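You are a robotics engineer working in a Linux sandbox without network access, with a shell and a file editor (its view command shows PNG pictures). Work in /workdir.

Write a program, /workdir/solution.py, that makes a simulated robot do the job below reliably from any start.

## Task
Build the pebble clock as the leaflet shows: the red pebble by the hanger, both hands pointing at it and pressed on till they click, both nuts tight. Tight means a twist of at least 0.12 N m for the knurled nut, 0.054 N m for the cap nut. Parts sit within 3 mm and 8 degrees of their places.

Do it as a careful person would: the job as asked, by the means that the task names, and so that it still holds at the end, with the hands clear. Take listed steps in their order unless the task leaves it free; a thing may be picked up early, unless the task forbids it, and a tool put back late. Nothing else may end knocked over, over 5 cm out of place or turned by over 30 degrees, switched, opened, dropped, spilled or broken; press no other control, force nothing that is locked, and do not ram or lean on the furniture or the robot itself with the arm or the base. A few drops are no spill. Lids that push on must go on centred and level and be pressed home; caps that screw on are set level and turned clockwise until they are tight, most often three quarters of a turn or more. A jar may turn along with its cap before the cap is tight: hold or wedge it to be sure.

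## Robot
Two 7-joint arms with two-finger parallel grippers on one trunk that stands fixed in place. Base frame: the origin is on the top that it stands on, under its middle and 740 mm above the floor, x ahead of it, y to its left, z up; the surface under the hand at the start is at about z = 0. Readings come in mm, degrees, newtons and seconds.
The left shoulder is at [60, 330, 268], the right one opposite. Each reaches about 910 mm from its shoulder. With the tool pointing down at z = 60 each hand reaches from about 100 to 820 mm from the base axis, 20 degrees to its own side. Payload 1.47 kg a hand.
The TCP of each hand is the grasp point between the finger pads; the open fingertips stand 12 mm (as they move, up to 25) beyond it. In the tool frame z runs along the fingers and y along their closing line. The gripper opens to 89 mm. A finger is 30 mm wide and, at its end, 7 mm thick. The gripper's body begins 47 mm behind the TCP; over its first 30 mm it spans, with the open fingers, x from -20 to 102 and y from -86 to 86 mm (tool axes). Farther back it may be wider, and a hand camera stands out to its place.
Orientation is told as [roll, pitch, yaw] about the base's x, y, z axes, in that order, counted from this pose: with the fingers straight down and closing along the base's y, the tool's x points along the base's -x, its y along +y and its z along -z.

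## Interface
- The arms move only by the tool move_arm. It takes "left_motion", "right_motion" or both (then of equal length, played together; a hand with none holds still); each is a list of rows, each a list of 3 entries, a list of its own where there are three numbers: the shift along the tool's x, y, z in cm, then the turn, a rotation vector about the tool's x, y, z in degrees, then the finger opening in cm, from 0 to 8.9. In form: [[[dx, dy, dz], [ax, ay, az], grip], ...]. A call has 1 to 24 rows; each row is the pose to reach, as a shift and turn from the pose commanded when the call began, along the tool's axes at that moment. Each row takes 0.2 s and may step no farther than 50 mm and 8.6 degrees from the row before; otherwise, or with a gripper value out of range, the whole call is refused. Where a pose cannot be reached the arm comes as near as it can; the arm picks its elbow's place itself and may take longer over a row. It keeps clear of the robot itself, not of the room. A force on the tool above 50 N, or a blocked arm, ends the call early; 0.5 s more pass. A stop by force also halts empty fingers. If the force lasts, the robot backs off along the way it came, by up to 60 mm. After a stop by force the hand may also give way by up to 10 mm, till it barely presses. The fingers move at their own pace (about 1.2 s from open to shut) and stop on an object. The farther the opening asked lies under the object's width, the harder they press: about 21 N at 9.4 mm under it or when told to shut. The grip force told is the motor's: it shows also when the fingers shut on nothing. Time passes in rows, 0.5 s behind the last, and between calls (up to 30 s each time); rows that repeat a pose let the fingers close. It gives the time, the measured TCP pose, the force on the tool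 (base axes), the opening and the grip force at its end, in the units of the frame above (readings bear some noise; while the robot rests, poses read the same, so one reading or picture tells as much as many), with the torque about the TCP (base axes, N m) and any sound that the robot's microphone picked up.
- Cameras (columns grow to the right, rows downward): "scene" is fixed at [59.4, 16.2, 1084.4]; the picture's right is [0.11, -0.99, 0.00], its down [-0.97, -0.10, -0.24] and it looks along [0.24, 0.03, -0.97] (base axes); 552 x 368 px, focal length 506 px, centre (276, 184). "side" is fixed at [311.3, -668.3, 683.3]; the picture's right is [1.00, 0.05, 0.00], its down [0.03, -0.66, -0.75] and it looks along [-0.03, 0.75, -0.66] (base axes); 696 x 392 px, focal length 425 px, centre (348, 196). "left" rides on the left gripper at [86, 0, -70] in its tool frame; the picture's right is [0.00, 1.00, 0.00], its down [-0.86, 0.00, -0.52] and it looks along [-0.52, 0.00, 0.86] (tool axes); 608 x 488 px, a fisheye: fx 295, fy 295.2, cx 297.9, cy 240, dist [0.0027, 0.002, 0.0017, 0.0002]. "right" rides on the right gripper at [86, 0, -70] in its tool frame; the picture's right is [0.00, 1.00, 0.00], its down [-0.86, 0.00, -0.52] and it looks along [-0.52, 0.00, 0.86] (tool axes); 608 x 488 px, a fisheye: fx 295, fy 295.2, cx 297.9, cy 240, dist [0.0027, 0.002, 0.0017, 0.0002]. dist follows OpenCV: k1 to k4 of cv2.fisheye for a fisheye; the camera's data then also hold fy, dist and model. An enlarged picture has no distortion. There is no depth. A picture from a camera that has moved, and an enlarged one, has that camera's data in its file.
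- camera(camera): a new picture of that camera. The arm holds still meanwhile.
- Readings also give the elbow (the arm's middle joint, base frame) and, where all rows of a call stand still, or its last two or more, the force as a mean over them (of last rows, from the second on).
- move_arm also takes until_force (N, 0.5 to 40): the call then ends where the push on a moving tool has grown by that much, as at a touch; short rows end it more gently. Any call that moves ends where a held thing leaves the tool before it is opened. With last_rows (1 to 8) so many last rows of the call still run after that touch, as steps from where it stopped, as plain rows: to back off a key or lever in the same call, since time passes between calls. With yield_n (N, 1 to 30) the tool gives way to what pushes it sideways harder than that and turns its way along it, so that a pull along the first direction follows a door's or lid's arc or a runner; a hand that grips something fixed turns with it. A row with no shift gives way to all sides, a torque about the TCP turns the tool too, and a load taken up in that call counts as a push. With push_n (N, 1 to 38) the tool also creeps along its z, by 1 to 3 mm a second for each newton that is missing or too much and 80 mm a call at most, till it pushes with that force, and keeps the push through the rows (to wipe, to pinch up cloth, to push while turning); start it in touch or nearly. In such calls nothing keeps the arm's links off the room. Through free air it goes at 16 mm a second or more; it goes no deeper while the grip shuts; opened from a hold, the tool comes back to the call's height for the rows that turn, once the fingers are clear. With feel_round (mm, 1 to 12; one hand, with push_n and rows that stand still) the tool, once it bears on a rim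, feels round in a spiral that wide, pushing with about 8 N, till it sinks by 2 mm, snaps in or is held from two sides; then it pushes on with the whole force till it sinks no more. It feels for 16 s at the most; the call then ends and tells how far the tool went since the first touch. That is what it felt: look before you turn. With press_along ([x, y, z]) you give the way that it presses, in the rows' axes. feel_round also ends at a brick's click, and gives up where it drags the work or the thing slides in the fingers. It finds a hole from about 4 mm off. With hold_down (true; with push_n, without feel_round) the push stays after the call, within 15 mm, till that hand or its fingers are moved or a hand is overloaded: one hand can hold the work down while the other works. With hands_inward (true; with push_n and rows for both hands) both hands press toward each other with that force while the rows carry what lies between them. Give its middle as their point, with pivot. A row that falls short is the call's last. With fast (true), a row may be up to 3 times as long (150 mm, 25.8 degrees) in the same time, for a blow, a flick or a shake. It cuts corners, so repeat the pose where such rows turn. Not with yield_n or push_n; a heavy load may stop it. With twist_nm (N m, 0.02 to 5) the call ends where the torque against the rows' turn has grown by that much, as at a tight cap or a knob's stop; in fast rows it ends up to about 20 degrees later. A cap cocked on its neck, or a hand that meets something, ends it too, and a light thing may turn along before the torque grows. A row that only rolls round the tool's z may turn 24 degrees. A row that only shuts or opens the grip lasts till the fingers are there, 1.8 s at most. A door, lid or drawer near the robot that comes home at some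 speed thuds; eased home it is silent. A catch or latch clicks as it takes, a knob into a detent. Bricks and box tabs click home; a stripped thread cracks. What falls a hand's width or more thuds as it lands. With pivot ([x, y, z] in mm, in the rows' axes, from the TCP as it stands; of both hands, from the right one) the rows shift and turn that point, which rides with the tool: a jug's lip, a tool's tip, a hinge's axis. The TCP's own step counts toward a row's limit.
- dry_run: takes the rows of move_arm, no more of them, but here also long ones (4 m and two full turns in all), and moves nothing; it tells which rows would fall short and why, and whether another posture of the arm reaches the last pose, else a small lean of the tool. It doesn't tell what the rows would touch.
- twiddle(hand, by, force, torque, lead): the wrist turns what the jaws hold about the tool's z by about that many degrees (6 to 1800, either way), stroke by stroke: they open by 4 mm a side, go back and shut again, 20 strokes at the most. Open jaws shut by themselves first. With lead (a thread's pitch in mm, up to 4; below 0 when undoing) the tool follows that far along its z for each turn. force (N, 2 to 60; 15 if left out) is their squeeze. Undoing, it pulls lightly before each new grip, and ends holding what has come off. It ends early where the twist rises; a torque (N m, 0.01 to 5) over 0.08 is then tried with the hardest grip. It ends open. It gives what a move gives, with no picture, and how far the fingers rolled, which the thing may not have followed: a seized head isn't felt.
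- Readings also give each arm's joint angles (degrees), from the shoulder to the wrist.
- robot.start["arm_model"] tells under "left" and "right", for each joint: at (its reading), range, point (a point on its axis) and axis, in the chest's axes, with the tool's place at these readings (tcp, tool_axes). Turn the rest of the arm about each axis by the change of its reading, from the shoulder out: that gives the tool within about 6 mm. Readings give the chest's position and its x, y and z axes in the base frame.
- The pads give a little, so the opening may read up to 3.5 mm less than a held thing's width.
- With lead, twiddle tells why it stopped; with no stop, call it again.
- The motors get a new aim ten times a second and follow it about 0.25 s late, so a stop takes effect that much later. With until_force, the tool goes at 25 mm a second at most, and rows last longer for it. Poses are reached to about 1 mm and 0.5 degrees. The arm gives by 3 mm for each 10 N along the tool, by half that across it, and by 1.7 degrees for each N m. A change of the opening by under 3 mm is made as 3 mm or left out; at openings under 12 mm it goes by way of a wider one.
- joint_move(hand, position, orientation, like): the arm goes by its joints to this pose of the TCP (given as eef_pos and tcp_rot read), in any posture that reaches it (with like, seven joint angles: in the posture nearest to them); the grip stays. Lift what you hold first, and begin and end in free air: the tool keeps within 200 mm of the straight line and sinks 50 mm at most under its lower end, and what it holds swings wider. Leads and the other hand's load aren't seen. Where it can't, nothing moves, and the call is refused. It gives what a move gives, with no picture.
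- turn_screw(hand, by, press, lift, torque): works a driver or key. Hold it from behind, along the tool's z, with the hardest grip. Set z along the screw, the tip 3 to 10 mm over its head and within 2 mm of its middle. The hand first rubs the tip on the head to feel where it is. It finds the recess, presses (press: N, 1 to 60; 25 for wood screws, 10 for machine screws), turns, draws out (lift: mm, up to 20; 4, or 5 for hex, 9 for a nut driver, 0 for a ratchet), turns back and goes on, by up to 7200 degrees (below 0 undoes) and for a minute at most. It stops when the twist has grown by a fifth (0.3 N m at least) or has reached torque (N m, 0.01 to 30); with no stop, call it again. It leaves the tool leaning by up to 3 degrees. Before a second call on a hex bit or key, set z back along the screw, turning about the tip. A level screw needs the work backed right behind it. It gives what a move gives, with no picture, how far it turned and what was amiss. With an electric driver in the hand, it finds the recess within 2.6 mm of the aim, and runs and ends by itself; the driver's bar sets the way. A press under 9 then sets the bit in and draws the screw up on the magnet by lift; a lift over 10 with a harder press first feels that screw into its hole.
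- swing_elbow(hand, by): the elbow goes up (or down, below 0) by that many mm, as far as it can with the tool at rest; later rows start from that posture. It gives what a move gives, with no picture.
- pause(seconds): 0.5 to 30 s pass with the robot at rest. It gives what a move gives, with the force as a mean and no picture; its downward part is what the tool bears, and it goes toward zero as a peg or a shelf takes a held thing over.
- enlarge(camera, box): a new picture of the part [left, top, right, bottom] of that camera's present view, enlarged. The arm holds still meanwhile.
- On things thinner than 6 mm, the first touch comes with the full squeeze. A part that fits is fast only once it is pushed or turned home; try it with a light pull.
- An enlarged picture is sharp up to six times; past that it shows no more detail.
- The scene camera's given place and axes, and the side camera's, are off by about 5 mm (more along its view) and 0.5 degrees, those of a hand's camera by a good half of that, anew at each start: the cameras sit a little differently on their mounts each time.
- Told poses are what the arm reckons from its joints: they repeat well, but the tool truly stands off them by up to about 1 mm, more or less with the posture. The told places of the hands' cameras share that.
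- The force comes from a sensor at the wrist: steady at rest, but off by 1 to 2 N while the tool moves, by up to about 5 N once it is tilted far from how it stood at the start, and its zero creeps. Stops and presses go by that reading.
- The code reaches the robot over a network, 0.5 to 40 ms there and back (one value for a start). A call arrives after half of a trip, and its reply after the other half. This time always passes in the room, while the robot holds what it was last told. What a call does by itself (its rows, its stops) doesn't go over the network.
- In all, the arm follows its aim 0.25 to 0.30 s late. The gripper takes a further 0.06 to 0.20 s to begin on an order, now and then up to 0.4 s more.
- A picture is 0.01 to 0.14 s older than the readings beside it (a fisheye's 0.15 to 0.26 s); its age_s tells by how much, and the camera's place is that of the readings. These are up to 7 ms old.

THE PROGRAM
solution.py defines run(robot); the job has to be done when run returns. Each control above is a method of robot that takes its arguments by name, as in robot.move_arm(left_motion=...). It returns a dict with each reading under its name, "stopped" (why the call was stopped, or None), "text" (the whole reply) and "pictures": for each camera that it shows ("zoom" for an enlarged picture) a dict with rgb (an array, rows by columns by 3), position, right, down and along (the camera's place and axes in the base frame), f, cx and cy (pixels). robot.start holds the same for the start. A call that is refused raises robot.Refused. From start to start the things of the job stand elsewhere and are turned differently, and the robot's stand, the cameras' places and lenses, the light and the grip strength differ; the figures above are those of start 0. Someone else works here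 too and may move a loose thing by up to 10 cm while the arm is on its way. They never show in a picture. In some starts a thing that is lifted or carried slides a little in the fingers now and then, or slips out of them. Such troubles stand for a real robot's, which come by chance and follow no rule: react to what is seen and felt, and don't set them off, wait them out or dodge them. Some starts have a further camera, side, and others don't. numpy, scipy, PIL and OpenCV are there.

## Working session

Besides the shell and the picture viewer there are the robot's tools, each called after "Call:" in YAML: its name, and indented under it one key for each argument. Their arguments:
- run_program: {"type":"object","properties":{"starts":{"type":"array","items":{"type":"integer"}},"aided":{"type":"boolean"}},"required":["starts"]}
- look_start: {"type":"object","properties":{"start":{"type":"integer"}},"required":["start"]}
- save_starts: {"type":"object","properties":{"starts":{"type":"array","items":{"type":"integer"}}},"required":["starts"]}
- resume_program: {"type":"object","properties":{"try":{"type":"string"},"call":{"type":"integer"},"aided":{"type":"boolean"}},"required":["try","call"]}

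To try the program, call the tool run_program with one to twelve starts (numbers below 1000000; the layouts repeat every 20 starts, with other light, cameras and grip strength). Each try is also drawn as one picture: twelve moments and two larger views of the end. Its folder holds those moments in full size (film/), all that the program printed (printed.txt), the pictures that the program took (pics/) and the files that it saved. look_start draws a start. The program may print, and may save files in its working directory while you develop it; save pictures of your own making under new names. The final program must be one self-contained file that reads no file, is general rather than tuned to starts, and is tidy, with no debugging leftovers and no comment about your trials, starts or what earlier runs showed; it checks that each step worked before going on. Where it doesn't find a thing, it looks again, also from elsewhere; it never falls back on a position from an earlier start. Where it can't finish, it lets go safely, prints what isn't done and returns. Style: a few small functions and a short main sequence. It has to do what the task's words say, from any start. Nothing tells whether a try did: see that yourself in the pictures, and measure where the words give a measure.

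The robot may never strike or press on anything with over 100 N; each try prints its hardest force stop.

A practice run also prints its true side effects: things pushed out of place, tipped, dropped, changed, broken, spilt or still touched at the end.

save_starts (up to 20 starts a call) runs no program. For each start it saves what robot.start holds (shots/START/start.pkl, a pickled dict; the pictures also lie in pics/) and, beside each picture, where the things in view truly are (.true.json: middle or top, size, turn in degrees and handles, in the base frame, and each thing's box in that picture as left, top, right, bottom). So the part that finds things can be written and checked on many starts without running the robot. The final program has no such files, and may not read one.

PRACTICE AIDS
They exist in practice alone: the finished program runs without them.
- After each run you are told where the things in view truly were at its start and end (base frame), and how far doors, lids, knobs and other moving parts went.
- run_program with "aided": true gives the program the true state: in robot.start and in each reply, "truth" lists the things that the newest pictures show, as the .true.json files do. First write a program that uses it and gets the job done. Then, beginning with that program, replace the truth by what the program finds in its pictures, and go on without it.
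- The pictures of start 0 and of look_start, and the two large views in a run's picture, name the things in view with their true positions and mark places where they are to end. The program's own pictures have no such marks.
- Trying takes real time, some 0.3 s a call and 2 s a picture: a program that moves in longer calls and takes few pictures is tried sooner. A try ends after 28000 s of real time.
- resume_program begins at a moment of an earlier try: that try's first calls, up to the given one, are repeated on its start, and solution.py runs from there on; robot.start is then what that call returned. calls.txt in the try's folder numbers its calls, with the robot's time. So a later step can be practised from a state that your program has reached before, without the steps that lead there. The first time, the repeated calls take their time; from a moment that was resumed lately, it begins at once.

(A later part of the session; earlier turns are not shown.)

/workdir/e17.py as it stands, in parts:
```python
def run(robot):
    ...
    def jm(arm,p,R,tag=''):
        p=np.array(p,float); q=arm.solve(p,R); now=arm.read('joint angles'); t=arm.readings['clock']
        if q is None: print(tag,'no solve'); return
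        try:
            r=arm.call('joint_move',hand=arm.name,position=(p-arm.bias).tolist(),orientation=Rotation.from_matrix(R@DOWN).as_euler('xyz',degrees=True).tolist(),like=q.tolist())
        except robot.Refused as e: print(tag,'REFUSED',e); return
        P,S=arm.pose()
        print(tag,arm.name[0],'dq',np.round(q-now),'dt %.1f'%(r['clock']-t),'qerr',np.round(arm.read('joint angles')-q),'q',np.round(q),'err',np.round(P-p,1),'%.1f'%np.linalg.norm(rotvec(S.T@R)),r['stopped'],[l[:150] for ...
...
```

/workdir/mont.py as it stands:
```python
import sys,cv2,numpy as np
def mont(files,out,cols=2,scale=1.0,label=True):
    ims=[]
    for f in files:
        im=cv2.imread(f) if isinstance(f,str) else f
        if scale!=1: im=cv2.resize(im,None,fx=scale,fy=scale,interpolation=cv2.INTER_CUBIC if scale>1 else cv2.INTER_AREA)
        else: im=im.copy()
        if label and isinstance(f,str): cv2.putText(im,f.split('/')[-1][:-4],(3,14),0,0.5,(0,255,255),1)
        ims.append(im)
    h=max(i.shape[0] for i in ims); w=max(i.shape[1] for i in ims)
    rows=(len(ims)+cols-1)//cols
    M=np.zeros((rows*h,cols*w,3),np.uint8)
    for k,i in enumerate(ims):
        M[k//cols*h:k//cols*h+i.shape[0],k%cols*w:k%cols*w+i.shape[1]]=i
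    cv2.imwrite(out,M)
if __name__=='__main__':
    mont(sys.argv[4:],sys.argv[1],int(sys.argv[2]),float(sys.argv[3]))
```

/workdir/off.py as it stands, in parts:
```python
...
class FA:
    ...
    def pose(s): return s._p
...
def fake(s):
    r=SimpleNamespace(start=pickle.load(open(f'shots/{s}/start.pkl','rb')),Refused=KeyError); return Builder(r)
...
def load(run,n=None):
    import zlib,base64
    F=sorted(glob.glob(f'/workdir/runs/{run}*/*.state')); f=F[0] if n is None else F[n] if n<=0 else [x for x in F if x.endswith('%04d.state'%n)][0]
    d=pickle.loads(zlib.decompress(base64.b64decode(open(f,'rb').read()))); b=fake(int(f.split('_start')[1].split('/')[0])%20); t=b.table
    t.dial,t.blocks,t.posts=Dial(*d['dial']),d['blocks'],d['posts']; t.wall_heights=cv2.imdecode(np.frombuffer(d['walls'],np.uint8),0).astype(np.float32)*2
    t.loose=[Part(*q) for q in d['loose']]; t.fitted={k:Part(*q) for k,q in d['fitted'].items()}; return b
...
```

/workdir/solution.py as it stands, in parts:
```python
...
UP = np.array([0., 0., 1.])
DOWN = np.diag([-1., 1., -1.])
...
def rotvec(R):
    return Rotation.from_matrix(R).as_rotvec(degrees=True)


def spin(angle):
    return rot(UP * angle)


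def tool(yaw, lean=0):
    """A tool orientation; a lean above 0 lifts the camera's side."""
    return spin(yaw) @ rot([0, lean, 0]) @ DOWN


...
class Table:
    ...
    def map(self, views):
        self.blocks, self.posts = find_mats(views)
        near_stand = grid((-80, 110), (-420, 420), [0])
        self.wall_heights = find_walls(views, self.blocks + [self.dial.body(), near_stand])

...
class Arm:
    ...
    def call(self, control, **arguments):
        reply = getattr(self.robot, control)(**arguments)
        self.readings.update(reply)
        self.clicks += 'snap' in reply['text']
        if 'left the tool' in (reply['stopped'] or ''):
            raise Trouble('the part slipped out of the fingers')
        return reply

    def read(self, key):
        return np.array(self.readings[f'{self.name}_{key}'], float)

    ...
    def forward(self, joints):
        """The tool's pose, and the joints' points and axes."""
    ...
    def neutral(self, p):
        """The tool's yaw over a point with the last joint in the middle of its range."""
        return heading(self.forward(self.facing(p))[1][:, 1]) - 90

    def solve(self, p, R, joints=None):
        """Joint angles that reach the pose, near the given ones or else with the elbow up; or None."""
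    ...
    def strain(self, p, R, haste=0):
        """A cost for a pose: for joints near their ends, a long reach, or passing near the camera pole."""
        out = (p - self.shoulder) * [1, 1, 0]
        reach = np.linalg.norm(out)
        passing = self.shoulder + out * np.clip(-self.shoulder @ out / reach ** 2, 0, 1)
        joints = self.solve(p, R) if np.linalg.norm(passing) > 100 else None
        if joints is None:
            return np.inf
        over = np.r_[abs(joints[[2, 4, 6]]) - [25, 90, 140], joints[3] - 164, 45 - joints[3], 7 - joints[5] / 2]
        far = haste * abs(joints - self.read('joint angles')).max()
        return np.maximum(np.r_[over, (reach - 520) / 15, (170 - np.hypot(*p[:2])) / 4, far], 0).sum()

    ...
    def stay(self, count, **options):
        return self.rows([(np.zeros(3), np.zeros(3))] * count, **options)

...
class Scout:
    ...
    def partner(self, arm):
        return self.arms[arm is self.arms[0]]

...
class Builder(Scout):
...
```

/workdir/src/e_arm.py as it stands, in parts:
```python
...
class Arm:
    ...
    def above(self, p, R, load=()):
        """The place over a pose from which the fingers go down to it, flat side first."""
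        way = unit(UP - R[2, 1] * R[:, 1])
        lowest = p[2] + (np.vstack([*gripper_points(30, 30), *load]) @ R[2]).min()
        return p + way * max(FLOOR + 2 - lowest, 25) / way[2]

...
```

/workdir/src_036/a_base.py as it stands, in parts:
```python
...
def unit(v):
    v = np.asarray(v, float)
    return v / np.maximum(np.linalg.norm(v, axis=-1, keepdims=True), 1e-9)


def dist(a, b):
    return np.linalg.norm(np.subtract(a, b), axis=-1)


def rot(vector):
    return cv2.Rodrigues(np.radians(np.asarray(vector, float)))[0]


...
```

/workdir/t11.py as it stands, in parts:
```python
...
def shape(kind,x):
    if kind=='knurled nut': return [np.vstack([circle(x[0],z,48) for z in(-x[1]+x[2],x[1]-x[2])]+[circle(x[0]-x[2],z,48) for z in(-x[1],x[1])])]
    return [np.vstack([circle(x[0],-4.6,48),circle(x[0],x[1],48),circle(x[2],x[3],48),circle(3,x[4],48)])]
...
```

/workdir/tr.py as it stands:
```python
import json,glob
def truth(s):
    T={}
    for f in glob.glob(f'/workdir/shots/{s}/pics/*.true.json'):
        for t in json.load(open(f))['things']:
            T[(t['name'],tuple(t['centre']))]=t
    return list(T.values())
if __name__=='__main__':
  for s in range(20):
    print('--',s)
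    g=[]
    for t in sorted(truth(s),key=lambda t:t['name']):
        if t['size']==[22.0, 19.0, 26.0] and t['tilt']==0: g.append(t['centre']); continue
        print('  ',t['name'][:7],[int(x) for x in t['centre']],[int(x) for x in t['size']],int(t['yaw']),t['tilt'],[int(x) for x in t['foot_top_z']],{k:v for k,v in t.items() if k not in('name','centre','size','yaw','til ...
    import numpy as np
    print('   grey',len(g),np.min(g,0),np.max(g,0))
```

```bash
cd /workdir && for s in 2 13; do echo "== $s"; grep -n -B6 "Looking" runs/039_start$s/log.txt | grep -v "state" | cut -c1-200 | head -50; grep -n -i "refus" runs/039_start$s/calls.txt | head -3; done
```

```text
== 2
114- 513   624    #308 r 1 {} [158.3, 25.8, 61.9] [0.0, 2.0, -23.0] F [-0.7, -0.9, 0.4] g31.7/0 
115- 514   626  dial [223.0, 34.7, 0.0] 8.2 ('true', [222.6, 37.0], 8.0)
116- 515   626  inspect #311 black  [155.7, 25.1, 43.0] t0 h6 n 82 sc 0.92 fill 1.00 OK ('d', [-0.3, 0.0, 0.5], [0.0, 0.0, -5.0]) | true d[0.3, -0.9, 0.6] t0 y1.0
117- 515   626 FITTED black  [155.4, 25.1, 43.5] t0 h2 5
119- 521   626 PLAN grey p [215.5, 255.1, 29.7] t0 h44 r yaw -87 lean 0 roll 0 off 0.0 depth 7.2 w 21.6 hold 5.0 -> [59.0, -34.0] [287.0, 9.0, 61.0] yaw -87 tip 0 t0 short 0.0 cost [17.0] 6.2s
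120:Looking again: it found no way there; nothing moved
121- 550   662 strays 0 loose 11 fitted 5
123- 553   662 PLAN grey p [215.5, 255.1, 29.7] t0 h44 r yaw -192 lean 0 roll 0 off 0.0 depth 7.2 w 21.9 hold 4.0 -> [-34.0, -59.0] [196.0, -28.0, 61.0] yaw -192 tip 0 t0 short 0.0 cost [19.4] 3.2s
124:Looking again: it found no way there; nothing moved
125- 582   698 strays 0 loose 11 fitted 5
127- 585   698 PLAN grey p [215.5, 255.1, 29.7] t0 h44 r yaw -27 lean 0 roll 0 off 3.5 depth 7.2 w 22.2 hold 2.7 -> [34.0, 59.0] [250.0, 97.0, 61.0] yaw -27 tip 0 t0 short 0.0 cost [24.8] 3.2s
128:Looking again: it found no way there; nothing moved
129- 612   737 strays 0 loose 11 fitted 5
131- 617   737 PLAN grey p [215.5, 255.1, 29.7] t0 h44 r yaw -87 lean 0 roll 0 off 0.0 depth 7.2 w 21.6 hold 5.0 -> [59.0, -34.0] [286.0, 11.0, 61.0] yaw -87 tip 0 t0 short 0.0 cost [21.4] 4.5s
132:Looking again: it found no way there; nothing moved
133- 647   775 strays 0 loose 11 fitted 5
135- 651   775 PLAN grey p [215.5, 255.1, 29.7] t0 h44 r yaw -192 lean 0 roll 0 off 0.0 depth 7.2 w 21.9 hold 4.0 -> [-34.0, -59.0] [197.0, -28.0, 61.0] yaw -192 tip 0 t0 short 0.0 cost [23.1] 4.3s
136:Looking again: it found no way there; nothing moved
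137- 685   815 strays 0 loose 11 fitted 5
139- 693   815 PLAN grey p [215.5, 255.1, 29.7] t0 h44 r yaw -117 lean 0 roll 0 off 0.0 depth 7.2 w 19.2 hold 4.0 -> [59.0, -34.0] [286.0, 11.0, 61.0] yaw -102 tip 0 t0 short 0.0 cost [26.2] 7.1s
140:Looking again: it found no way there; nothing moved
141- 723   853 strays 0 loose 11 fitted 5
143- 726   853 PLAN grey p [215.5, 255.1, 29.7] t0 h44 r yaw -42 lean 0 roll 0 off 3.5 depth 7.2 w 22.9 hold 3.3 -> [-59.0, -34.0] [172.0, -9.0, 61.0] yaw -42 tip 0 t0 short 0.0 cost [27.7] 3.1s
144:Looking again: it found no way there; nothing moved
145- 756   890 strays 0 loose 11 fitted 5
147- 762   890 PLAN grey p [215.5, 255.1, 29.7] t0 h44 r yaw -177 lean 0 roll 0 off 0.0 depth 7.2 w 21.1 hold 2.6 -> [-34.0, -59.0] [196.0, -28.0, 61.0] yaw -177 tip 0 t0 short 0.0 cost [30.7] 5.9s
148:Looking again: it found no way there; nothing moved
--
164- 828   967  dial [221.4, 36.5, 0.0] 8.3 ('true', [222.6, 37.0], 8.0)
165- 830   967  inspect #501 grey p [196.3, -26.7, 43.0] t0 h46 n 73 sc 0.84 fill 0.99 OK ('d', [0.4, 0.2, 0.1], [-0.0, 0.0, -15.0]) | true d[-0.4, 0.4, 0.2] t0 y30.0
166- 830   967 FITTED grey p [196.6, -26.6, 43.1] t0 h31 6
168- 833   967 PLAN grey p [271.4, 253.7, 29.1] t0 h129 r yaw -9 lean 0 roll 0 off 0.0 depth 7.2 w 20.9 hold 5.0 -> [34.0, 59.0] [247.0, 101.0, 61.0] yaw -9 tip 0 t0 short 0.0 cost [27.3] 3.8s
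169- 841   982    #507 r 8 {} [271.2, 253.9, 264.4] [0.0, 0.0, -9.0] F [-0.5, -0.4, 0.1] g30.1/0  right hand out of reach, approached as far as the arm can: row 3 (row 
170:Looking again: the right arm did not get where it should
--
204- 951  1096    #574 r 1 {} [158.3, 60.6, 61.5] [0.0, 0.0, -109.0] F [-0.7, -0.2, 0.4] g28.1/0 
205- 952  1097  dial [222.0, 34.1, 0.0] 8.1 ('true', [222.6, 37.0], 8.0)
206- 954  1097  inspect #577 grey p [158.9, 59.5, 43.0] t0 h-122 n 75 sc 0.81 fill 1.00 OK ('d', [-0.4, 0.5, 1.4], [0.0, -0.0, 0.0]) | true d[-0.4, -1.0, 1.5] t0 y-121.0
207- 954  1097 FITTED grey p [158.6, 60.0, 44.4] t0 h-122 8
209- 959  1097 PLAN grey p [215.9, 310.0, 28.9] t0 h-156 r yaw -88 lean 0 roll 0 off 0.0 depth 7.2 w 22.4 hold 4.5 -> [59.0, 34.0] [275.0, 76.0, 61.0] yaw -73 tip 0 t0 short 0.0 cost [26.0] 4.5s
210:Looking again: it found no way there; nothing moved
211- 999  1135 strays 0 loose 8 fitted 8
213-1004  1135 PLAN grey p [215.9, 310.0, 28.9] t0 h-156 r yaw -43 lean 0 roll 0 off 0.0 depth 7.2 w 22.1 hold 3.8 -> [59.0, 34.0] [276.0, 79.0, 61.0] yaw -58 tip 0 t0 short 0.0 cost [30.2] 5.1s
214:Looking again: it found no way there; nothing moved
215-1036  1172 strays 0 loose 8 fitted 8
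217-1039  1172 PLAN grey p [215.9, 310.0, 28.9] t0 h-156 r yaw -133 lean 0 roll 0 off 0.0 depth 7.2 w 19.4 hold 4.1 -> [-34.0, 59.0] [180.0, 90.0, 61.0] yaw -148 tip 0 t0 short 0.0 cost [33.1] 3.1s
218-1045  1184    #622 r 7 {} [215.8, 310.3, 254.1] [0.0, 0.0, -133.0] F [-0.8, -0.5, 0.2] g28.4/0  right hand out of reach, approached as far as the arm can: row 2 (row 
219:Looking again: the right arm did not get where it should
220-1046  1184    route r [216.0, 310.0, 254.0] [250.0, -620.0, 300.0] [[239.0, 168.0, 254.0], [265.0, -530.0, 300.0]]
221-1046  1185    #623 r 6 {} [215.9, 308.9, 253.7] [0.0, 0.0, -133.0] F [-0.9, -0.4, -0.1] g28.4/0  right hand out of reach, approached as far as the arm can: row 1 (row 
== 13
1-  49    58 cal right [-0.33, 1.43, -3.84, 0.29, -0.06, -0.3] 0.82
2-  49    58  dial [279.3, 49.7, 0.0] 3.2 ('true', [279.5, 49.2], 3.0)
3:Looking again: the left camera could not be calibrated
--
57- 485   604 PLAN black  [376.1, 311.9, 24.5] t59 h55 l yaw 55 lean 0 roll 0 off 9.0 depth 3.2 w 23.5 hold 3.6 -> [0.0, -68.0] [276.0, -29.0, 62.0] yaw 55 tip 59 t0 short 0.0 cost [38.9] 6.6s
58- 489   616  inspect #316 black  [376.1, 311.9, 24.5] t59 h55 n 69 sc 0.57 fill 0.92 OK ('d', [0.4, 0.9, 0.0], [0.0, -1.0, 14.0]) | true d[-1.0, -1.1, -1.1] t0 y-177.0
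59- 492   623    #321 l 3 {'until_force': 4} [381.8, 320.3, 46.7] [0.0, 0.0, 55.0] F [-0.3, 0.4, 0.2] g32.3/0 
60- 493   625    #322 l 1 {} [381.8, 320.2, 46.8] [0.0, 0.0, 55.0] F [-0.3, 0.3, 0.6] g21.1/18 
61- 495   628    #323 l 3 {'until_force': 6} [381.6, 320.4, 109.6] [0.0, 0.0, 55.0] F [-0.3, 0.3, 0.0] g21.1/18 
62:Looking again: it found no way there; nothing moved
--
303-1030  1238    #704 l 1 {} [268.7, 53.0, 71.2] [1.0, -1.0, 161.0] F [-0.1, 0.5, 0.1] g24.0/0 [z48.0 t0 y-87.0]
304-1032  1239  dial [279.8, 49.6, 0.0] 3.0 ('true', [280.5, 49.2], 3.0)
305-1033  1239  inspect #707 hour h [279.8, 49.6, 47.5] t0 h3 n 18 sc 0.88 fill 0.93 OK ('d', [-0.6, -0.2, 0.6], [0.0, -0.0, 0.0]) | true d[-1.5, 0.3, 0.1] t0 y-87.0
306-1033  1239 FITTED hour h [279.2, 49.5, 48.1] t0 h3 14
308-1037  1239 PLAN minute [187.0, -258.2, 5.9] t0 h124 l yaw -214 lean 0 roll -0 off -12.5 depth 3.2 w 14.9 hold 2.5 -> [0.0, 0.0] [269.0, 44.0, 79.0] yaw 26 tip 0 t0 short 0.0 cost [37.0] 3.7s
309:Looking again: it found no way there; nothing moved
310-1067  1270 strays 0 loose 2 fitted 14
312-1073  1270 PLAN minute [187.0, -258.2, 5.9] t0 h124 l yaw -34 lean 0 roll 0 off 12.5 depth 3.2 w 14.9 hold 2.5 -> [0.0, 0.0] [269.0, 45.0, 79.0] yaw -154 tip 0 t0 short 0.0 cost [43.7] 6.4s
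313:Looking again: it found no way there; nothing moved
314-1106  1307 strays 0 loose 2 fitted 14
316-1112  1307 PLAN minute [187.0, -258.2, 5.9] t0 h124 l yaw -214 lean 0 roll -0 off -12.5 depth 3.2 w 14.9 hold 2.5 -> [0.0, 0.0] [269.0, 45.0, 79.0] yaw 26 tip 0 t0 short 0.0 cost [49.9] 5.6s
317:Looking again: it found no way there; nothing moved
318-1145  1348 strays 6 loose 2 fitted 14
320-1149  1348 PLAN minute [187.0, -258.2, 5.9] t0 h124 l yaw -34 lean 0 roll 0 off 12.5 depth 3.2 w 14.9 hold 2.5 -> [0.0, 0.0] [268.0, 44.0, 79.0] yaw -154 tip 0 t0 short 0.0 cost [49.8] 3.6s
321:Looking again: it found no way there; nothing moved
322-1177  1386 strays 1 loose 2 fitted 14
324-1181  1386 PLAN minute [187.0, -258.2, 5.9] t0 h124 l yaw -124 lean 0 roll -0 off -0.0 depth 1.2 w 14.9 hold 1.2 -> [0.0, 0.0] [279.0, 49.0, 81.0] yaw -244 tip 0 t0 short 0.0 cost [51.6] 3.9s
325:Looking again: it found no way there; nothing moved
326-1208  1424 strays 0 loose 2 fitted 14
328-1210  1424 PLAN minute [187.0, -258.2, 5.9] t0 h124 l yaw -34 lean 10 roll 0 off -9.0 depth 2.0 w 14.9 hold 2.0 -> [0.0, 0.0] [283.0, 52.0, 81.0] yaw -154 tip 10 t0 short 0.0 cost [54.6] 2.6s
329:Looking again: it found no way there; nothing moved
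330-1221  1443    q #820 joint_move l [18.0, -2.0, -18.0, 101.0, -11.0, 92.0, 137.0] [484.0, 372.0, 330.0]
331-1221  1443    #820 l 0 {'like': [0.024086084511285244, -1.7294237241081982, 0.2810216692130886, 101.20347068702301, -10.46161956239046, 91.25724596429941, 136.056709973622]} [484.1, 372.2, 330.0] 
332-1237  1459 strays 0 loose 2 fitted 14
334-1240  1459 PLAN minute [187.0, -258.2, 5.9] t0 h124 l yaw -214 lean 0 roll -0 off -12.5 depth 3.2 w 14.9 hold 2.5 -> [0.0, 0.0] [269.0, 45.0, 79.0] yaw 26 tip 0 t0 short 0.0 cost [53.3] 2.4s
335:Looking again: it found no way there; nothing moved
336-1266  1494 strays 0 loose 2 fitted 14
338-1268  1494 PLAN minute [187.0, -258.2, 5.9] t0 h124 l yaw -124 lean 0 roll -0 off -0.0 depth 1.2 w 14.9 hold 1.2 -> [0.0, 0.0] [280.0, 48.0, 81.0] yaw -245 tip 0 t0 short 0.0 cost [51.5] 2.4s
339:Looking again: it found no way there; nothing moved
340-1295  1531 strays 1 loose 2 fitted 14
342-1297  1531 PLAN minute [187.0, -258.2, 5.9] t0 h124 l yaw -34 lean 10 roll 0 off -9.0 depth 2.0 w 14.9 hold 2.0 -> [0.0, 0.0] [284.0, 52.0, 81.0] yaw -154 tip 10 t0 short 0.0 cost [65.9] 2.5s
343:Looking again: it found no way there; nothing moved
344-1322  1565 strays 0 loose 2 fitted 14
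346-1325  1565 PLAN minute [187.0, -258.2, 5.9] t0 h124 l yaw -214 lean -28 roll -0 off 12.5 depth 2.0 w 14.9 hold 2.0 -> [0.0, 0.0] [280.0, 50.0, 83.0] yaw 26 tip 28 t0 short 0.0 cost [65.9] 2.7s
347:Looking again: it found no way there; nothing moved
348-1353  1606 strays 1 loose 2 fitted 14
350-1356  1606 PLAN minute [187.0, -258.2, 5.9] t0 h124 l yaw -34 lean 0 roll 0 off 12.5 depth 3.2 w 14.9 hold 2.5 -> [0.0, 0.0] [268.0, 44.0, 79.0] yaw -154 tip 0 t0 short 0.0 cost [63.6] 2.6s
351:Looking again: it found no way there; nothing moved
352-1381  1643 strays 2 loose 2 fitted 14
```

```bash
cd /workdir && cat > p1.py <<'EOF'

import pickle,time
def run(robot):
    b=Builder(robot); out=[]
    def jm(arm,p,R,like):
        q0=arm.read('joint angles'); turn=Rotation.from_matrix(R@DOWN).as_euler('xyz',degrees=True)
        try:
            r=arm.call('joint_move',hand=arm.name,position=list(map(float,p)),orientation=turn.tolist(),like=like.tolist()); txt=r['stopped'] or ''; ok=True
        except robot.Refused as e: txt=str(e); ok=False
        out.append(dict(arm=arm.name,q0=q0,like=like,p=p,R=R,ok=ok,txt=txt,q=arm.read('joint angles'),got=arm.pose())); return ok
    def dry(arm,p,R):
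        p0,R0=arm.pose()
        try: r=robot.dry_run(**{arm.name+'_motion':[[((p-p0)@R0/10).tolist(),rotvec(R0.T@R).tolist(),3.]]}); return r['text']
        except robot.Refused as e: return 'REF '+str(e)
    L,Rr=b.arms
    def goto(arm,p,R):
        q1=arm.solve(p,R); q0=arm.read('joint angles')
        for q in np.linspace(q0,q1,4)[1:]:
            if not jm(arm,*arm.forward(q)[:2],q): return False
        return True
    for arm in b.arms: arm.opening=30; arm.stay(1)
    goto(L,np.array([250,620,300.]),tool(-90))
    arm=Rr
    # cross-body
    for y in (100,200,260,320,380):
        for yaw in (0,-90,180):
            R=tool(yaw); 
            if arm.solve(np.array([340.,y,140]),R) is None: continue
            goto(arm,np.array([340.,y,140]),R)
            for x in range(320,100,-20):
                p=np.array([x,y,140.]); q=arm.solve(p,R)
                if q is None or not jm(arm,p,R,q):
                    print('cross',y,yaw,'fails at x',x,q is not None and out[-1]['txt'],'|',dry(arm,p,R).replace('\n',' ')[:400] if y==260 else ''); break
            else: print('cross',y,yaw,'all ok')
    # near the own shoulder
    for az in (0,40):
        for yaw in (0,90,-90,180):
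            R=tool(yaw+az); d=spin(az)[:,0]
            if arm.solve(arm.shoulder+d*280+UP*100,R) is None: print('near',az,yaw,'no solve'); continue
            goto(arm,arm.shoulder+d*280+UP*130,R)
            for r in range(260,90,-15):
                p=arm.shoulder+d*r+UP*100; q=arm.solve(p,R)
                if q is None: print('near',az,yaw,'no solve at',r,dry(arm,p,R).replace('\n',' ')[:300]); break
                if not jm(arm,p,R,q):
                    print('near',az,yaw,'fails at r',r,q.round(),out[-1]['txt'],'|',dry(arm,p,R).replace('\n',' ')[:300]); break
    pickle.dump(out,open('jm.pk','wb'))
EOF
cat src/[a-g]_*.py p1.py > solution.py; python3 -c "
from off import *
for s in (12,14,18,2): 
    b=fake(s); print(s,[a.pose()[0] for a in b.arms])
b=fake(12); a=b.arms[1]
for r in range(260,90,-15):
    q=a.solve(a.shoulder+np.array([r,0,60.]),tool(0)); print(r,q is not None and q.round())
"
```

```text
12 [array([347.5, 307. , 352.2]), array([549. , -17.8, 271.1])]
14 [array([371. , 384. , 303.3]), array([462.4, -21.1, 285.4])]
18 [array([395.8, 381.1, 310.1]), array([387.3, -55.6, 323.9])]
2 [array([357. , 532.1, 332.3]), array([462. ,  21.9, 352. ])]
260 False
245 False
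230 False
215 False
200 False
185 False
170 False
155 False
140 False
125 False
110 False
95 False
```

Call:
run_program:
  starts: [12]
  aided: true

```text
start 12: the program ran to its end; ended at 170 s after 172 calls; force stops 0; side effects: none; picture: runs/040_start12/film.png
truly, at the start (base frame, mm): clock dial middle [307.0, 40.0, 33.0], turned -89.0 degrees; pegged pebble middle [349.0, -200.0, 24.0], turned -152.0 degrees; pegged pebble middle [264.0, 366.0, 23.0], turned 85.0 degrees; pegged pebble middle [264.0, 310.0, 23.0], turned -155.0 degrees; pegged pebble middle [349.0, -260.0, 24.0], turned 14.0 degrees; pegged pebble middle [264.0, 254.0, 23.0], turned 43.0 degrees; pegged pebble middle [320.0, 366.0, 23.0], turned -129.0 degrees; pegged pebble middle [398.0, -147.0, 22.0], turned -104.0 degrees; pegged pebble middle [320.0, 310.0, 23.0], turned -136.0 degrees; pegged pebble middle [320.0, 254.0, 23.0], turned 129.0 degrees; pegged pebble middle [454.0, -225.0, 14.0], turned -64.0 degrees; pegged pebble middle [376.0, 366.0, 23.0], turned 177.0 degrees; pegged pebble middle [376.0, 310.0, 23.0], turned -177.0 degrees; knurled nut middle [290.0, -208.0, 18.0], turned 90.0 degrees; hour hand middle [237.0, -116.0, 5.0], turned 69.0 degrees; minute hand middle [341.0, -368.0, 5.0], turned 157.0 degrees
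truly, at the end (base frame, mm): clock dial middle [307.0, 40.0, 33.0], turned -89.0 degrees; pegged pebble middle [349.0, -200.0, 24.0], turned -152.0 degrees; pegged pebble middle [264.0, 366.0, 23.0], turned 85.0 degrees; pegged pebble middle [264.0, 310.0, 23.0], turned -155.0 degrees; pegged pebble middle [349.0, -260.0, 24.0], turned 14.0 degrees; pegged pebble middle [264.0, 254.0, 23.0], turned 43.0 degrees; pegged pebble middle [320.0, 366.0, 23.0], turned -129.0 degrees; pegged pebble middle [398.0, -147.0, 22.0], turned -104.0 degrees; pegged pebble middle [320.0, 310.0, 23.0], turned -136.0 degrees; pegged pebble middle [320.0, 254.0, 23.0], turned 129.0 degrees; pegged pebble middle [454.0, -225.0, 14.0], turned -64.0 degrees; pegged pebble middle [376.0, 366.0, 23.0], turned 177.0 degrees; pegged pebble middle [376.0, 310.0, 23.0], turned -177.0 degrees; knurled nut middle [290.0, -208.0, 18.0], turned 90.0 degrees; hour hand middle [237.0, -116.0, 5.0], turned 69.0 degrees; minute hand middle [341.0, -368.0, 5.0], turned 157.0 degrees
cross 100 0 all ok
cross 100 -90 all ok
cross 100 180 all ok
cross 200 0 fails at x 180 it found no way there; nothing moved | 
cross 200 -90 fails at x 320 it found no way there; nothing moved | 
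cross 200 180 fails at x 180 it found no way there; nothing moved | 
cross 260 0 fails at x 260 it found no way there; nothing moved | right hand would fall short: row 1 (row 1: the arm would meet the other arm; short by 16.0 mm and 0.0 degrees; no clear posture reaches the last pose from here; it does with the tool turned by [15.0, 0.0, 0.0] degrees about the base axes)
cross 260 -90 fails at x 220 it found no way there; nothing moved | right hand would fall short: row 1 (row 1: the arm would meet the other arm; short by 11.0 mm and 0.0 degrees; no clear posture reaches the last pose from here; it does with the tool turned by [0.0, 15.0, 0.0] degrees about the base axes)
cross 260 180 fails at x 220 it found no way there; nothing moved | right hand would fall short: row 1 (row 1: the arm would meet the other arm; short by 19.0 mm and 0.0 degrees; no clear posture reaches the last pose from here; it does with the tool turned by [0.0, 15.0, 0.0] degrees about the base axes)
cross 320 0 fails at x 260 it found no way there; nothing moved | 
cross 320 -90 fails at x 220 it found no way there; nothing moved | 
cross 320 180 fails at x 220 it found no way there; nothing moved | 
near 0 0 no solve
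near 0 90 no solve at 200 every row is in reach
near 0 -90 no solve at 200 every row is in reach
near 0 180 no solve at 200 every row is in reach
near 40 0 no solve
near 40 90 no solve at 200 every row is in reach
near 40 -90 no solve at 200 every row is in reach
near 40 180 no solve at 200 every row is in reach
```

```bash
cd /workdir && cat > p2.py <<'EOF'

import pickle,time
def run(robot):
    b=Builder(robot); out=[]; rg=np.random.default_rng(1)
    def jm(arm,p,R,like):
        turn=Rotation.from_matrix(R@DOWN).as_euler('xyz',degrees=True)
        try: arm.call('joint_move',hand=arm.name,position=list(map(float,p)),orientation=turn.tolist(),like=like.tolist()); return True
        except robot.Refused as e: print('ref',p); return False
    def dry(tag,arm,p,R):
        p0,R0=arm.pose()
        try: t=robot.dry_run(**{arm.name+'_motion':[[((p-p0)@R0/10).tolist(),rotvec(R0.T@R).tolist(),3.]]})['text']
        except robot.Refused as e: t='REF '+str(e)
        out.append(dict(tag=tag,arm=arm.name,p=p,R=R,txt=t,q=arm.solve(p,R),other=b.partner(arm).read('joint angles')))
    def goto(arm,p,R):
        q1=arm.solve(p,R); q0=arm.read('joint angles')
        for q in np.linspace(q0,q1,4)[1:]:
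            if not jm(arm,*arm.forward(q)[:2],q): return False
        return True
    for arm in b.arms: arm.opening=30; arm.stay(1)
    def park(arm): goto(arm,np.array([250,620*arm.side,300.]),tool(-135+45*arm.side))
    def rnd(arm,p):
        return tool(arm.neutral(p)+rg.uniform(-150,150),rg.choice([0,0,-35,-20,20,30,45]))
    for arm in b.arms[::-1]:
        s=arm.side; park(b.partner(arm))
        p=np.array([340,-200*s,140.]); goto(arm,p,tool(arm.neutral(p)))
        for k in range(220):
            p=b.partner(arm).shoulder+spin(s*rg.uniform(-10,75))[:,0]*rg.uniform(120,260)+UP*rg.choice([25,25,60,110])
            dry('other',arm,p,rnd(arm,p))
        p=np.array([300,0,140.]); goto(arm,p,tool(arm.neutral(p)))
        for k in range(120):
            p=np.array([rg.uniform(90,210),rg.uniform(-200,200),rg.choice([25,25,60,110])])
            dry('pole',arm,p,rnd(arm,p))
        p=np.array([330,300*s,140.]); goto(arm,p,tool(arm.neutral(p)))
        for k in range(160):
            p=arm.shoulder+spin(-s*rg.uniform(-20,70))[:,0]*rg.uniform(120,240)+UP*rg.choice([25,25,60,110])
            R=rnd(arm,p)
            if arm.solve(p,R) is not None or k%4==0: dry('own',arm,p,R)
    pickle.dump(out,open('dry.pk','wb'))
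EOF
cat src/[a-g]_*.py p2.py > solution.py
```

```text
(no output)
```

Call:
run_program:
  starts: [12]
  aided: true

```text
start 12: the program ran to its end; ended at 63 s after 881 calls; force stops 0; side effects: none; picture: runs/041_start12/film.png
truly, at the start (base frame, mm): clock dial middle [307.0, 40.0, 33.0], turned -89.0 degrees; pegged pebble middle [349.0, -200.0, 24.0], turned -152.0 degrees; pegged pebble middle [264.0, 366.0, 23.0], turned 85.0 degrees; pegged pebble middle [264.0, 310.0, 23.0], turned -155.0 degrees; pegged pebble middle [349.0, -260.0, 24.0], turned 14.0 degrees; pegged pebble middle [264.0, 254.0, 23.0], turned 43.0 degrees; pegged pebble middle [320.0, 366.0, 23.0], turned -129.0 degrees; pegged pebble middle [398.0, -147.0, 22.0], turned -104.0 degrees; pegged pebble middle [320.0, 310.0, 23.0], turned -136.0 degrees; pegged pebble middle [320.0, 254.0, 23.0], turned 129.0 degrees; pegged pebble middle [454.0, -225.0, 14.0], turned -64.0 degrees; pegged pebble middle [376.0, 366.0, 23.0], turned 177.0 degrees; pegged pebble middle [376.0, 310.0, 23.0], turned -177.0 degrees; knurled nut middle [290.0, -208.0, 18.0], turned 90.0 degrees; hour hand middle [237.0, -116.0, 5.0], turned 69.0 degrees; minute hand middle [341.0, -368.0, 5.0], turned 157.0 degrees
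truly, at the end (base frame, mm): clock dial middle [307.0, 40.0, 33.0], turned -89.0 degrees; pegged pebble middle [349.0, -200.0, 24.0], turned -152.0 degrees; pegged pebble middle [264.0, 366.0, 23.0], turned 85.0 degrees; pegged pebble middle [264.0, 310.0, 23.0], turned -155.0 degrees; pegged pebble middle [349.0, -260.0, 24.0], turned 14.0 degrees; pegged pebble middle [264.0, 254.0, 23.0], turned 43.0 degrees; pegged pebble middle [320.0, 366.0, 23.0], turned -129.0 degrees; pegged pebble middle [398.0, -147.0, 22.0], turned -104.0 degrees; pegged pebble middle [320.0, 310.0, 23.0], turned -136.0 degrees; pegged pebble middle [320.0, 254.0, 23.0], turned 129.0 degrees; pegged pebble middle [454.0, -225.0, 14.0], turned -64.0 degrees; pegged pebble middle [376.0, 366.0, 23.0], turned 177.0 degrees; pegged pebble middle [376.0, 310.0, 23.0], turned -177.0 degrees; knurled nut middle [290.0, -208.0, 18.0], turned 90.0 degrees; hour hand middle [237.0, -116.0, 5.0], turned 69.0 degrees; minute hand middle [341.0, -368.0, 5.0], turned 157.0 degrees
```

```bash
cd /workdir && cat > t18.py <<'EOF'
from off import *
import re,collections
D=pickle.load(open('runs/041_start12/dry.pk','rb')); b=fake(12); A={a.name:a for a in b.arms}
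C=collections.Counter((d['tag'],d['q'] is not None,re.sub(r'[-\d.]+','#',d['txt'].split('fall short: ')[-1])[:170].replace('row # (row #: ','').replace('short by # mm and # degrees; ','')) for d in D)
for k,v in sorted(C.items()): print(v,k)
print(D[0]['other'],D[-1]['other'])
EOF
python3 t18.py
```

```text
3 ('other', False, 'every row is in reach')
13 ('other', False, 'the arm is stretched; no clear posture reaches the last pose from here)')
23 ('other', False, 'the arm is stretched; no clear posture reaches the last pose from here; it does with the tool turned by [#, #, #] degrees about')
5 ('other', False, 'the arm would meet the other arm; no clear posture reaches the last pose from here)')
6 ('other', False, 'the arm would meet the other arm; no clear posture reaches the last pose from here; it does with the tool turned by [#, #, #] d')
228 ('other', True, 'every row is in reach')
14 ('other', True, 'the arm would meet the other arm; another posture of the arm reaches the last pose)')
29 ('other', True, 'the arm would meet the other arm; no clear posture reaches the last pose from here)')
113 ('other', True, 'the arm would meet the other arm; no clear posture reaches the last pose from here; it does with the tool turned by [#, #, #] d')
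6 ('other', True, "the arm would meet the robot's body; no clear posture reaches the last pose from here; it does with the tool turned by [#, #, #")
19 ('own', False, 'every row is in reach')
4 ('own', False, 'joint # at its end (# is at the shoulder); another posture of the arm reaches the last pose)')
1 ('own', False, 'joint # at its end (# is at the shoulder); no clear posture reaches the last pose from here)')
4 ('own', False, 'joint # at its end (# is at the shoulder); no clear posture reaches the last pose from here; it does with the tool turned by [#')
6 ('own', False, 'joint #, # at its end (# is at the shoulder); another posture of the arm reaches the last pose)')
10 ('own', False, 'joint #, # at its end (# is at the shoulder); no clear posture reaches the last pose from here; it does with the tool turned by')
2 ('own', False, "the arm would meet the robot's body; another posture of the arm reaches the last pose)")
1 ('own', False, "the arm would meet the robot's body; no clear posture reaches the last pose from here; it does with the tool turned by [#, #, #")
126 ('own', True, 'every row is in reach')
2 ('own', True, 'joint # at its end (# is at the shoulder); another posture of the arm reaches the last pose)')
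18 ('pole', False, 'every row is in reach')
1 ('pole', False, 'joint # at its end (# is at the shoulder); another posture of the arm reaches the last pose)')
3 ('pole', False, 'joint # at its end (# is at the shoulder); no clear posture reaches the last pose from here; it does with the tool turned by [#')
2 ('pole', False, 'joint #, # at its end (# is at the shoulder); another posture of the arm reaches the last pose)')
3 ('pole', False, "the arm would meet the robot's body; another posture of the arm reaches the last pose)")
5 ('pole', False, "the arm would meet the robot's body; no clear posture reaches the last pose from here; it does with the tool turned by [#, #, #")
186 ('pole', True, 'every row is in reach')
16 ('pole', True, 'the arm would meet the other arm; no clear posture reaches the last pose from here; it does with the tool turned by [#, #, #] d')
1 ('pole', True, "the arm would meet the robot's body; another posture of the arm reaches the last pose)")
5 ('pole', True, "the arm would meet the robot's body; no clear posture reaches the last pose from here; it does with the tool turned by [#, #, #")
[-55.1 -25.8  -1.4 129.8  -0.5  76.   33.9] [-54.9 -25.6  -1.4 129.7  -0.6  76.2 -56.2]
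```

```bash
cd /workdir && cat > t18.py <<'EOF'
from off import *
D=pickle.load(open('runs/041_start12/dry.pk','rb')); b=fake(12); A={a.name:a for a in b.arms}
D=[d for d in D if d['q'] is not None]
def feats(d):
    a=A[d['arm']]; p,R,P,_=a.forward(d['q'])
    pts=dict(fore=np.linspace(P[3],P[4],6),wrist=P[4:5],j7=P[6:7],fl=(p-R[:,2]*150)[None],cam=(p+R@[86,0,-80])[None],body=p+np.array([[0,45,-80],[0,-45,-80]])@R.T,tcp=p[None])
    return pts
for name,axis,key in (('other',None,'other arm'),('pole',[-10,0],"robot's body")):
    X=[];Y=[];Z=[]
    for d in D:
        bad=key in d['txt'] and 'another posture' not in d['txt']; 
        if not bad and 'every row' not in d['txt']: continue
        ax=[60,-330*A[d['arm']].side] if axis is None else axis
        f=feats(d); X.append([dist(v[:,:2],ax).min() for v in f.values()]); Y.append(bad); Z.append(d)
    X,Y=np.array(X),np.array(Y); print(name,Y.sum(),len(Y)); print(list(f))
    print('ok min',X[~Y].min(0).round(),'2%',np.percentile(X[~Y],1,0).round())
    from scipy.optimize import differential_evolution as de
    for w in (1,8):
        r=de(lambda t:(lambda m:(w*Y/(1+np.exp(-m/2))+~Y/(1+np.exp(m/2))).sum())((X-t).min(1).clip(-60,60)),[(0,220)]*X.shape[1],seed=1,tol=1e-4,maxiter=400)
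        m=(X-r.x).min(1); print(w,r.x.round(),'bad missed',(Y&(m>0)).sum(),m[Y].max().round(),'ok lost',(~Y&(m<=0)).sum())
    if name=='pole':
        for x,y,d in zip(X,Y,Z):
            if y: print(d['arm'],d['p'].round(),x.round(),d['q'].round())
EOF
python3 t18.py
```

```text
other 158 698
['fore', 'wrist', 'j7', 'fl', 'cam', 'body', 'tcp']
ok min [160. 160. 154. 154.  85. 112. 122.] 2% [175. 175. 167. 167. 105. 123. 138.]
1 [141. 165.  82. 171.  72.  33. 129.] bad missed 20 36.0 ok lost 12
8 [170. 135. 183.  86. 143. 113.  62.] bad missed 4 21.0 ok lost 56
pole 11 551
['fore', 'wrist', 'j7', 'fl', 'cam', 'body', 'tcp']
ok min [ 24.  58.  80.  80.  38.  50. 105.] 2% [ 52.  87. 103. 103.  84.  77. 114.]
1 [ 1.  9. 51. 76.  8. 28. 53.] bad missed 8 169.0 ok lost 0
8 [45. 22. 79. 71. 59. 10. 51.] bad missed 6 125.0 ok lost 5
right [176. 250.  25.] [116. 178. 206. 206. 316. 255. 312.] [  84.   32.   -3.  116. -110.   22.  136.]
right [160. 247.  60.] [158. 254. 314. 314. 296. 263. 300.] [  74.   33.    0.  102.   28.   45. -102.]
right [109. -23.  25.] [ 69.  69.  40.  40.  23.  76. 121.] [ 97.   5.   2. 154. -56.  43. -31.]
left [ 178. -300.   25.] [129. 285. 354. 354. 303. 322. 354.] [  79.   47.   -0.   82.    0.   51. -111.]
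left [ 221. -298.   60.] [150. 309. 377. 377. 361. 334. 377.] [ 76.  46.  -0.  79.   0.  56. -84.]
left [ 196. -278.   25.] [140. 278. 346. 346. 288. 317. 346.] [  77.   44.   -0.   88.    0.   48. -114.]
left [ 149. -245.   25.] [169. 362. 371. 371. 399. 318. 292.] [72. 59. -0. 62. 23. 87. 35.]
left [101. -68.  25.] [104. 104. 130. 131.  53. 126. 131.] [  84.   11.    0.  144.    0.   26. -143.]
left [109. -19.  25.] [108. 108.  70.  70. 174.  97. 121.] [ 85.   4.   1. 154. -53.  24. 119.]
left [ 104. -200.   25.] [ 40. 164. 220. 220. 242. 177. 230.] [ 95.  36.   0. 104. -35.  56. 132.]
left [99. 55. 25.] [ 98.  98.  73.  73. 175.  93. 122.] [ 90.  -0.   1. 156. -24.  40. 151.]
```

```bash
cd /workdir && cat > t19.py <<'EOF'
from off import *
b=fake(13); a=b.arms[0]
p0,R0=np.array([381.6,320.4,109.6]),tool(55); q0=a.solve(p0,R0)
ax=spin(55)@rot([0,59,0])@UP; turn=rot(unit(np.cross(ax,UP))*59); R=turn@R0
p=a.above(np.array([276,-29,62.]),R); q1=a.solve(p,R); print(p,q0.round(),q1.round())
for q in np.linspace(q0,q1,9):
    t,S,P,_=a.forward(q); u=unit(p-p0); print(t.round(),np.linalg.norm(np.cross(t-p0,u)).round(),P[4].round(),P[6].round())
EOF
python3 t19.py; sed -n 62,75p runs/039_start13/log.txt | cut -c1-220; for s in 0 3 6 7 10; do echo == $s; grep -B1 "found no way" runs/039_start$s/log.txt | grep -v "Looking\|^--" | cut -c12-170 | head -5; done
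```

```text
[276.         -29.         131.38594748] [   2.  -17.   -0.  156.    0.   41. -123.] [ 80.  29.   1. 105. -38.  95. -30.]
[382. 320. 109.] 0.0 [306. 323. 356.] [382. 320. 259.]
[383. 275. 108.] 15.0 [333. 274. 362.] [397. 263. 257.]
[381. 232. 108.] 26.0 [349. 217. 364.] [402. 202. 253.]
[375. 190. 108.] 32.0 [353. 152. 363.] [396. 140. 248.]
[366. 149. 110.] 36.0 [343.  84. 359.] [379.  78. 241.]
[353. 106. 113.] 36.0 [316.  15. 352.] [351.  18. 234.]
[335.  62. 118.] 31.0 [273. -50. 342.] [312. -39. 226.]
[310.  16. 124.] 20.0 [ 215. -107.  330.] [263. -90. 217.]
[276. -29. 131.] 0.0 [ 143. -153.  315.] [ 202. -134.  209.]
Looking again: it found no way there; nothing moved
 496   630    #324 l 1 {'until_force': 4} [381.5, 320.4, 134.6] [0.0, 0.0, 55.0] F [-0.4, 0.6, 0.1] g21.1/18 
 500   636    #326 l 2 {'until_force': 3} [507.7, 334.0, 31.6] [-0.0, 30.0, 85.0] F [-0.4, 0.4, 0.0] g21.1/19 
 500   637    #327 l 1 {} [507.7, 333.9, 31.5] [-0.0, 30.0, 85.0] F [-0.3, 0.3, 0.2] g32.0/0 
 524   666 strays 5 loose 13 fitted 1
 535   684 locate dark [513.0, 316.0, 9.0] 3 l [('bla', 0.63, 0.39), ('gre', 0.83, 0.65), ('hou', 0.59, 0.39)] -> grey p [513.3, 319.1, 12.9] t60 h58 | true d[0.6, -1.2, 1.0] t59 y-131.0 10s
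 545   698 locate dark [432.0, -265.0, 29.0] 3 r [('bla', 0.78, 0.64), ('gre', 0.57, 0.43), ('hou', 0.0, 0.34)] -> black  [433.5, -262.7, 30.4] t0 h-92 | true d[-0.5, 0.3, 1.5] t0 y-92.0 10s
 545   698 state 365
 550   698 PLAN grey p [513.3, 319.1, 12.9] t60 h58 l yaw 58 lean 10 roll 0 off 7.0 depth 6.3 w 19.6 hold 3.3 -> [34.0, -59.0] [312.0, -15.0, 64.0] yaw 58 tip 50 t0 short 3.3 cost [27.4, 46.0] 4.9s
 556   713  inspect #370 grey p [513.3, 319.1, 12.9] t60 h58 n 67 sc 0.85 fill 0.99 OK ('d', [-0.1, 0.1, 0.0], [-0.0, -0.0, -0.0]) | true d[0.5, -1.1, 1.0] t59 y-131.0
 559   720    #374 l 3 {'until_force': 4} [517.4, 327.8, 30.8] [0.0, 10.0, 59.0] F [-0.4, 0.4, 0.3] g28.8/0 
 559   721    #375 l 1 {} [517.4, 327.8, 30.9] [0.0, 10.0, 59.0] F [-0.5, 0.5, 0.5] g18.9/23 
 561   725    #376 l 3 {'until_force': 6} [518.2, 327.8, 104.5] [0.0, 10.0, 59.0] F [-0.3, 0.5, 0.0] g18.9/23 
 561   725    route l [518.0, 328.0, 104.0] [312.0, -15.0, 114.0] [[466.0, 311.0, 120.0], [311.0, 54.0, 120.0]]
== 0
   route r [506.0, -288.0, 123.0] [307.0, 83.0, 174.0] [[457.0, -281.0, 123.0], [308.0, -2.0, 174.0]]
   route r [522.0, -203.0, 122.0] [306.0, 84.0, 172.0] [[469.0, -217.0, 215.0], [307.0, -2.0, 215.0]]
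   #1067 l 3 {} [301.9, 72.9, 120.1] [0.0, -1.0, 107.0] F [1.3, 0.4, 0.4] g24.4/0 [z15.0 t26 y-55.0] stops so far: 1, the hardest at 50 N
   #1109 l 5 {} [264.7, 530.5, 299.3] [-0.0, 0.0, -90.0] F [1.5, 0.4, 0.7] g24.0/0 [z15.0 t26 y-55.0] stops so far: 1, the hardest at 50 N
   #1259 l 5 {} [265.2, 529.8, 300.1] [0.0, 0.0, -90.0] F [1.8, 0.5, 1.4] g24.0/0 [z15.0 t26 y-55.0] stops so far: 1, the hardest at 50 N
== 3
PLAN minute [221.6, -329.5, 12.9] t0 h-6 l yaw -208 lean 0 roll -0 off 10.7 depth 1.2 w 14.9 hold 1.2 -> [0.0, 0.0] [316.0, 75.0, 81.0] yaw -208 tip 0 t0 short
== 6
PLAN minute [224.3, -343.2, 13.4] t10 h159 l yaw -178 lean 10 roll -1 off -12.5 depth 2.0 w 14.9 hold 2.0 -> [0.0, 0.0] [305.0, 37.0, 80.0] yaw 13 tip 0 t0 sho
== 7
PLAN knurle [239.7, -257.3, 19.2] t0 h-60 l yaw -14 lean 0 roll -0 off 0.0 depth 2.0 w 20.2 hold 2.0 -> [0.0, 0.0] [278.0, -19.0, 61.0] yaw -14 tip 0 t0 short 
PLAN grey p [213.7, 260.6, 30.7] t0 h-156 r yaw -109 lean 0 roll 0 off 0.0 depth 7.2 w 21.4 hold 5.0 -> [-34.0, -59.0] [327.0, -59.0, 61.0] yaw -109 tip 0 t0 s
PLAN grey p [213.7, 260.6, 30.7] t0 h-156 r yaw -109 lean 0 roll 0 off 0.0 depth 7.2 w 21.4 hold 5.0 -> [-34.0, -59.0] [326.0, -58.0, 61.0] yaw -109 tip 0 t0 s
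PLAN grey p [213.7, 260.6, 30.7] t0 h-156 r yaw -124 lean 0 roll 0 off 0.0 depth 7.2 w 19.9 hold 4.1 -> [-34.0, -59.0] [328.0, -58.0, 61.0] yaw -124 tip 0 t0 s
PLAN grey p [213.7, 260.6, 30.7] t0 h-156 r yaw 26 lean 0 roll 0 off 0.0 depth 7.2 w 19.7 hold 3.4 -> [59.0, 34.0] [251.0, 48.0, 61.0] yaw 11 tip 0 t0 short 0.
== 10
PLAN hour h [205.6, -157.5, 8.9] t90 h96 l yaw -174 lean 54 roll -3 off -12.5 depth 0.0 w 14.9 hold 0.0 -> None [522.0, 376.0, 30.0] yaw -174 tip 10 t26 short 
PLAN hour h [205.6, -157.5, 8.9] t90 h96 l yaw -174 lean 54 roll -3 off -12.5 depth 0.0 w 14.9 hold 0.0 -> None [518.0, 375.0, 33.0] yaw -174 tip 3 t36 short 0
PLAN hour h [205.6, -157.5, 8.9] t90 h96 l yaw -174 lean 54 roll -3 off -12.5 depth 0.0 w 14.9 hold 0.0 -> None [522.0, 376.0, 30.0] yaw -174 tip 10 t26 short 
PLAN hour h [205.6, -157.5, 8.9] t90 h96 l yaw -174 lean 54 roll -3 off -12.5 depth 0.0 w 14.9 hold 0.0 -> None [522.0, 376.0, 30.0] yaw -174 tip 10 t26 short 
PLAN hour h [205.6, -157.5, 8.9] t90 h96 l yaw -174 lean 54 roll -3 off -12.5 depth 0.0 w 14.9 hold 0.0 -> None [518.0, 375.0, 33.0] yaw -174 tip 3 t36 short 0
```

```bash
cd /workdir && cat > t18.py <<'EOF'
from off import *
from scipy.optimize import differential_evolution as de
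D=pickle.load(open('runs/041_start12/dry.pk','rb')); b=fake(12); A={a.name:a for a in b.arms}
D=[d for d in D if d['q'] is not None and d['tag']!='own']
def sph(a,q):
    p,R,P,_=a.forward(q)
    return np.vstack([np.linspace(P[3],P[4],8)[4:],P[6],p+np.array([[0,0,-200],[0,0,-110],[80,0,-85],[0,40,-60],[0,-40,-60],[0,0,-5]])@R.T])
RAD=np.array([45,45,45,50,45,45,45,25,25,25,20])
for name in A:
    a=A[name]; X=[];Y=[]
    for d in D:
        if d['arm']!=name: continue
        bad='would meet' in d['txt'] and 'another posture' not in d['txt']
        if not bad and 'every row' not in d['txt']: continue
        S=sph(a,d['q']); 
        if bad and abs(d['p'][1])<100 and d['p'][0]<115: continue
        X.append((S-[60,-330*a.side,0])*[1,a.side,1]); Y.append(bad)
    X,Y=np.array(X),np.array(Y)
    def marg(t): return np.minimum(dist(X[...,:2],0)-RAD-t[0],dist(X,t[1:4])-RAD-t[4]).min(1)
    for w in (1,6):
        r=de(lambda t:(lambda m:(w*Y/(1+np.exp(-m/2))+~Y/(1+np.exp(m/2))).sum())(marg(t).clip(-60,60)),[(40,140),(-120,120),(-120,120),(150,500),(40,170)],seed=1,tol=1e-4,maxiter=300)
        m=marg(r.x); print(name,w,r.x.round(),len(Y),Y.sum(),'bad missed',(Y&(m>0)).sum(),m[Y].max().round(),'ok lost',(~Y&(m<=0)).sum())
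    if name=='left': S=(sph(a,np.array([80,29,1,105,-38,95,-30.]))-[60,-330,0]); X=S[None]; print('13:',marg(r.x))
EOF
python3 t18.py
```

```text
left 1 [ 80.  54.  44. 248.  60.] 292 75 bad missed 3 16.0 ok lost 1
left 6 [ 84.  43.  37. 275.  82.] 292 75 bad missed 1 15.0 ok lost 4
13: [19.17729401]
right 1 [ 65.  39.  58. 269.  67.] 287 90 bad missed 9 21.0 ok lost 1
right 6 [ 85.  23.  10. 316. 136.] 287 90 bad missed 0 -3.0 ok lost 21
```

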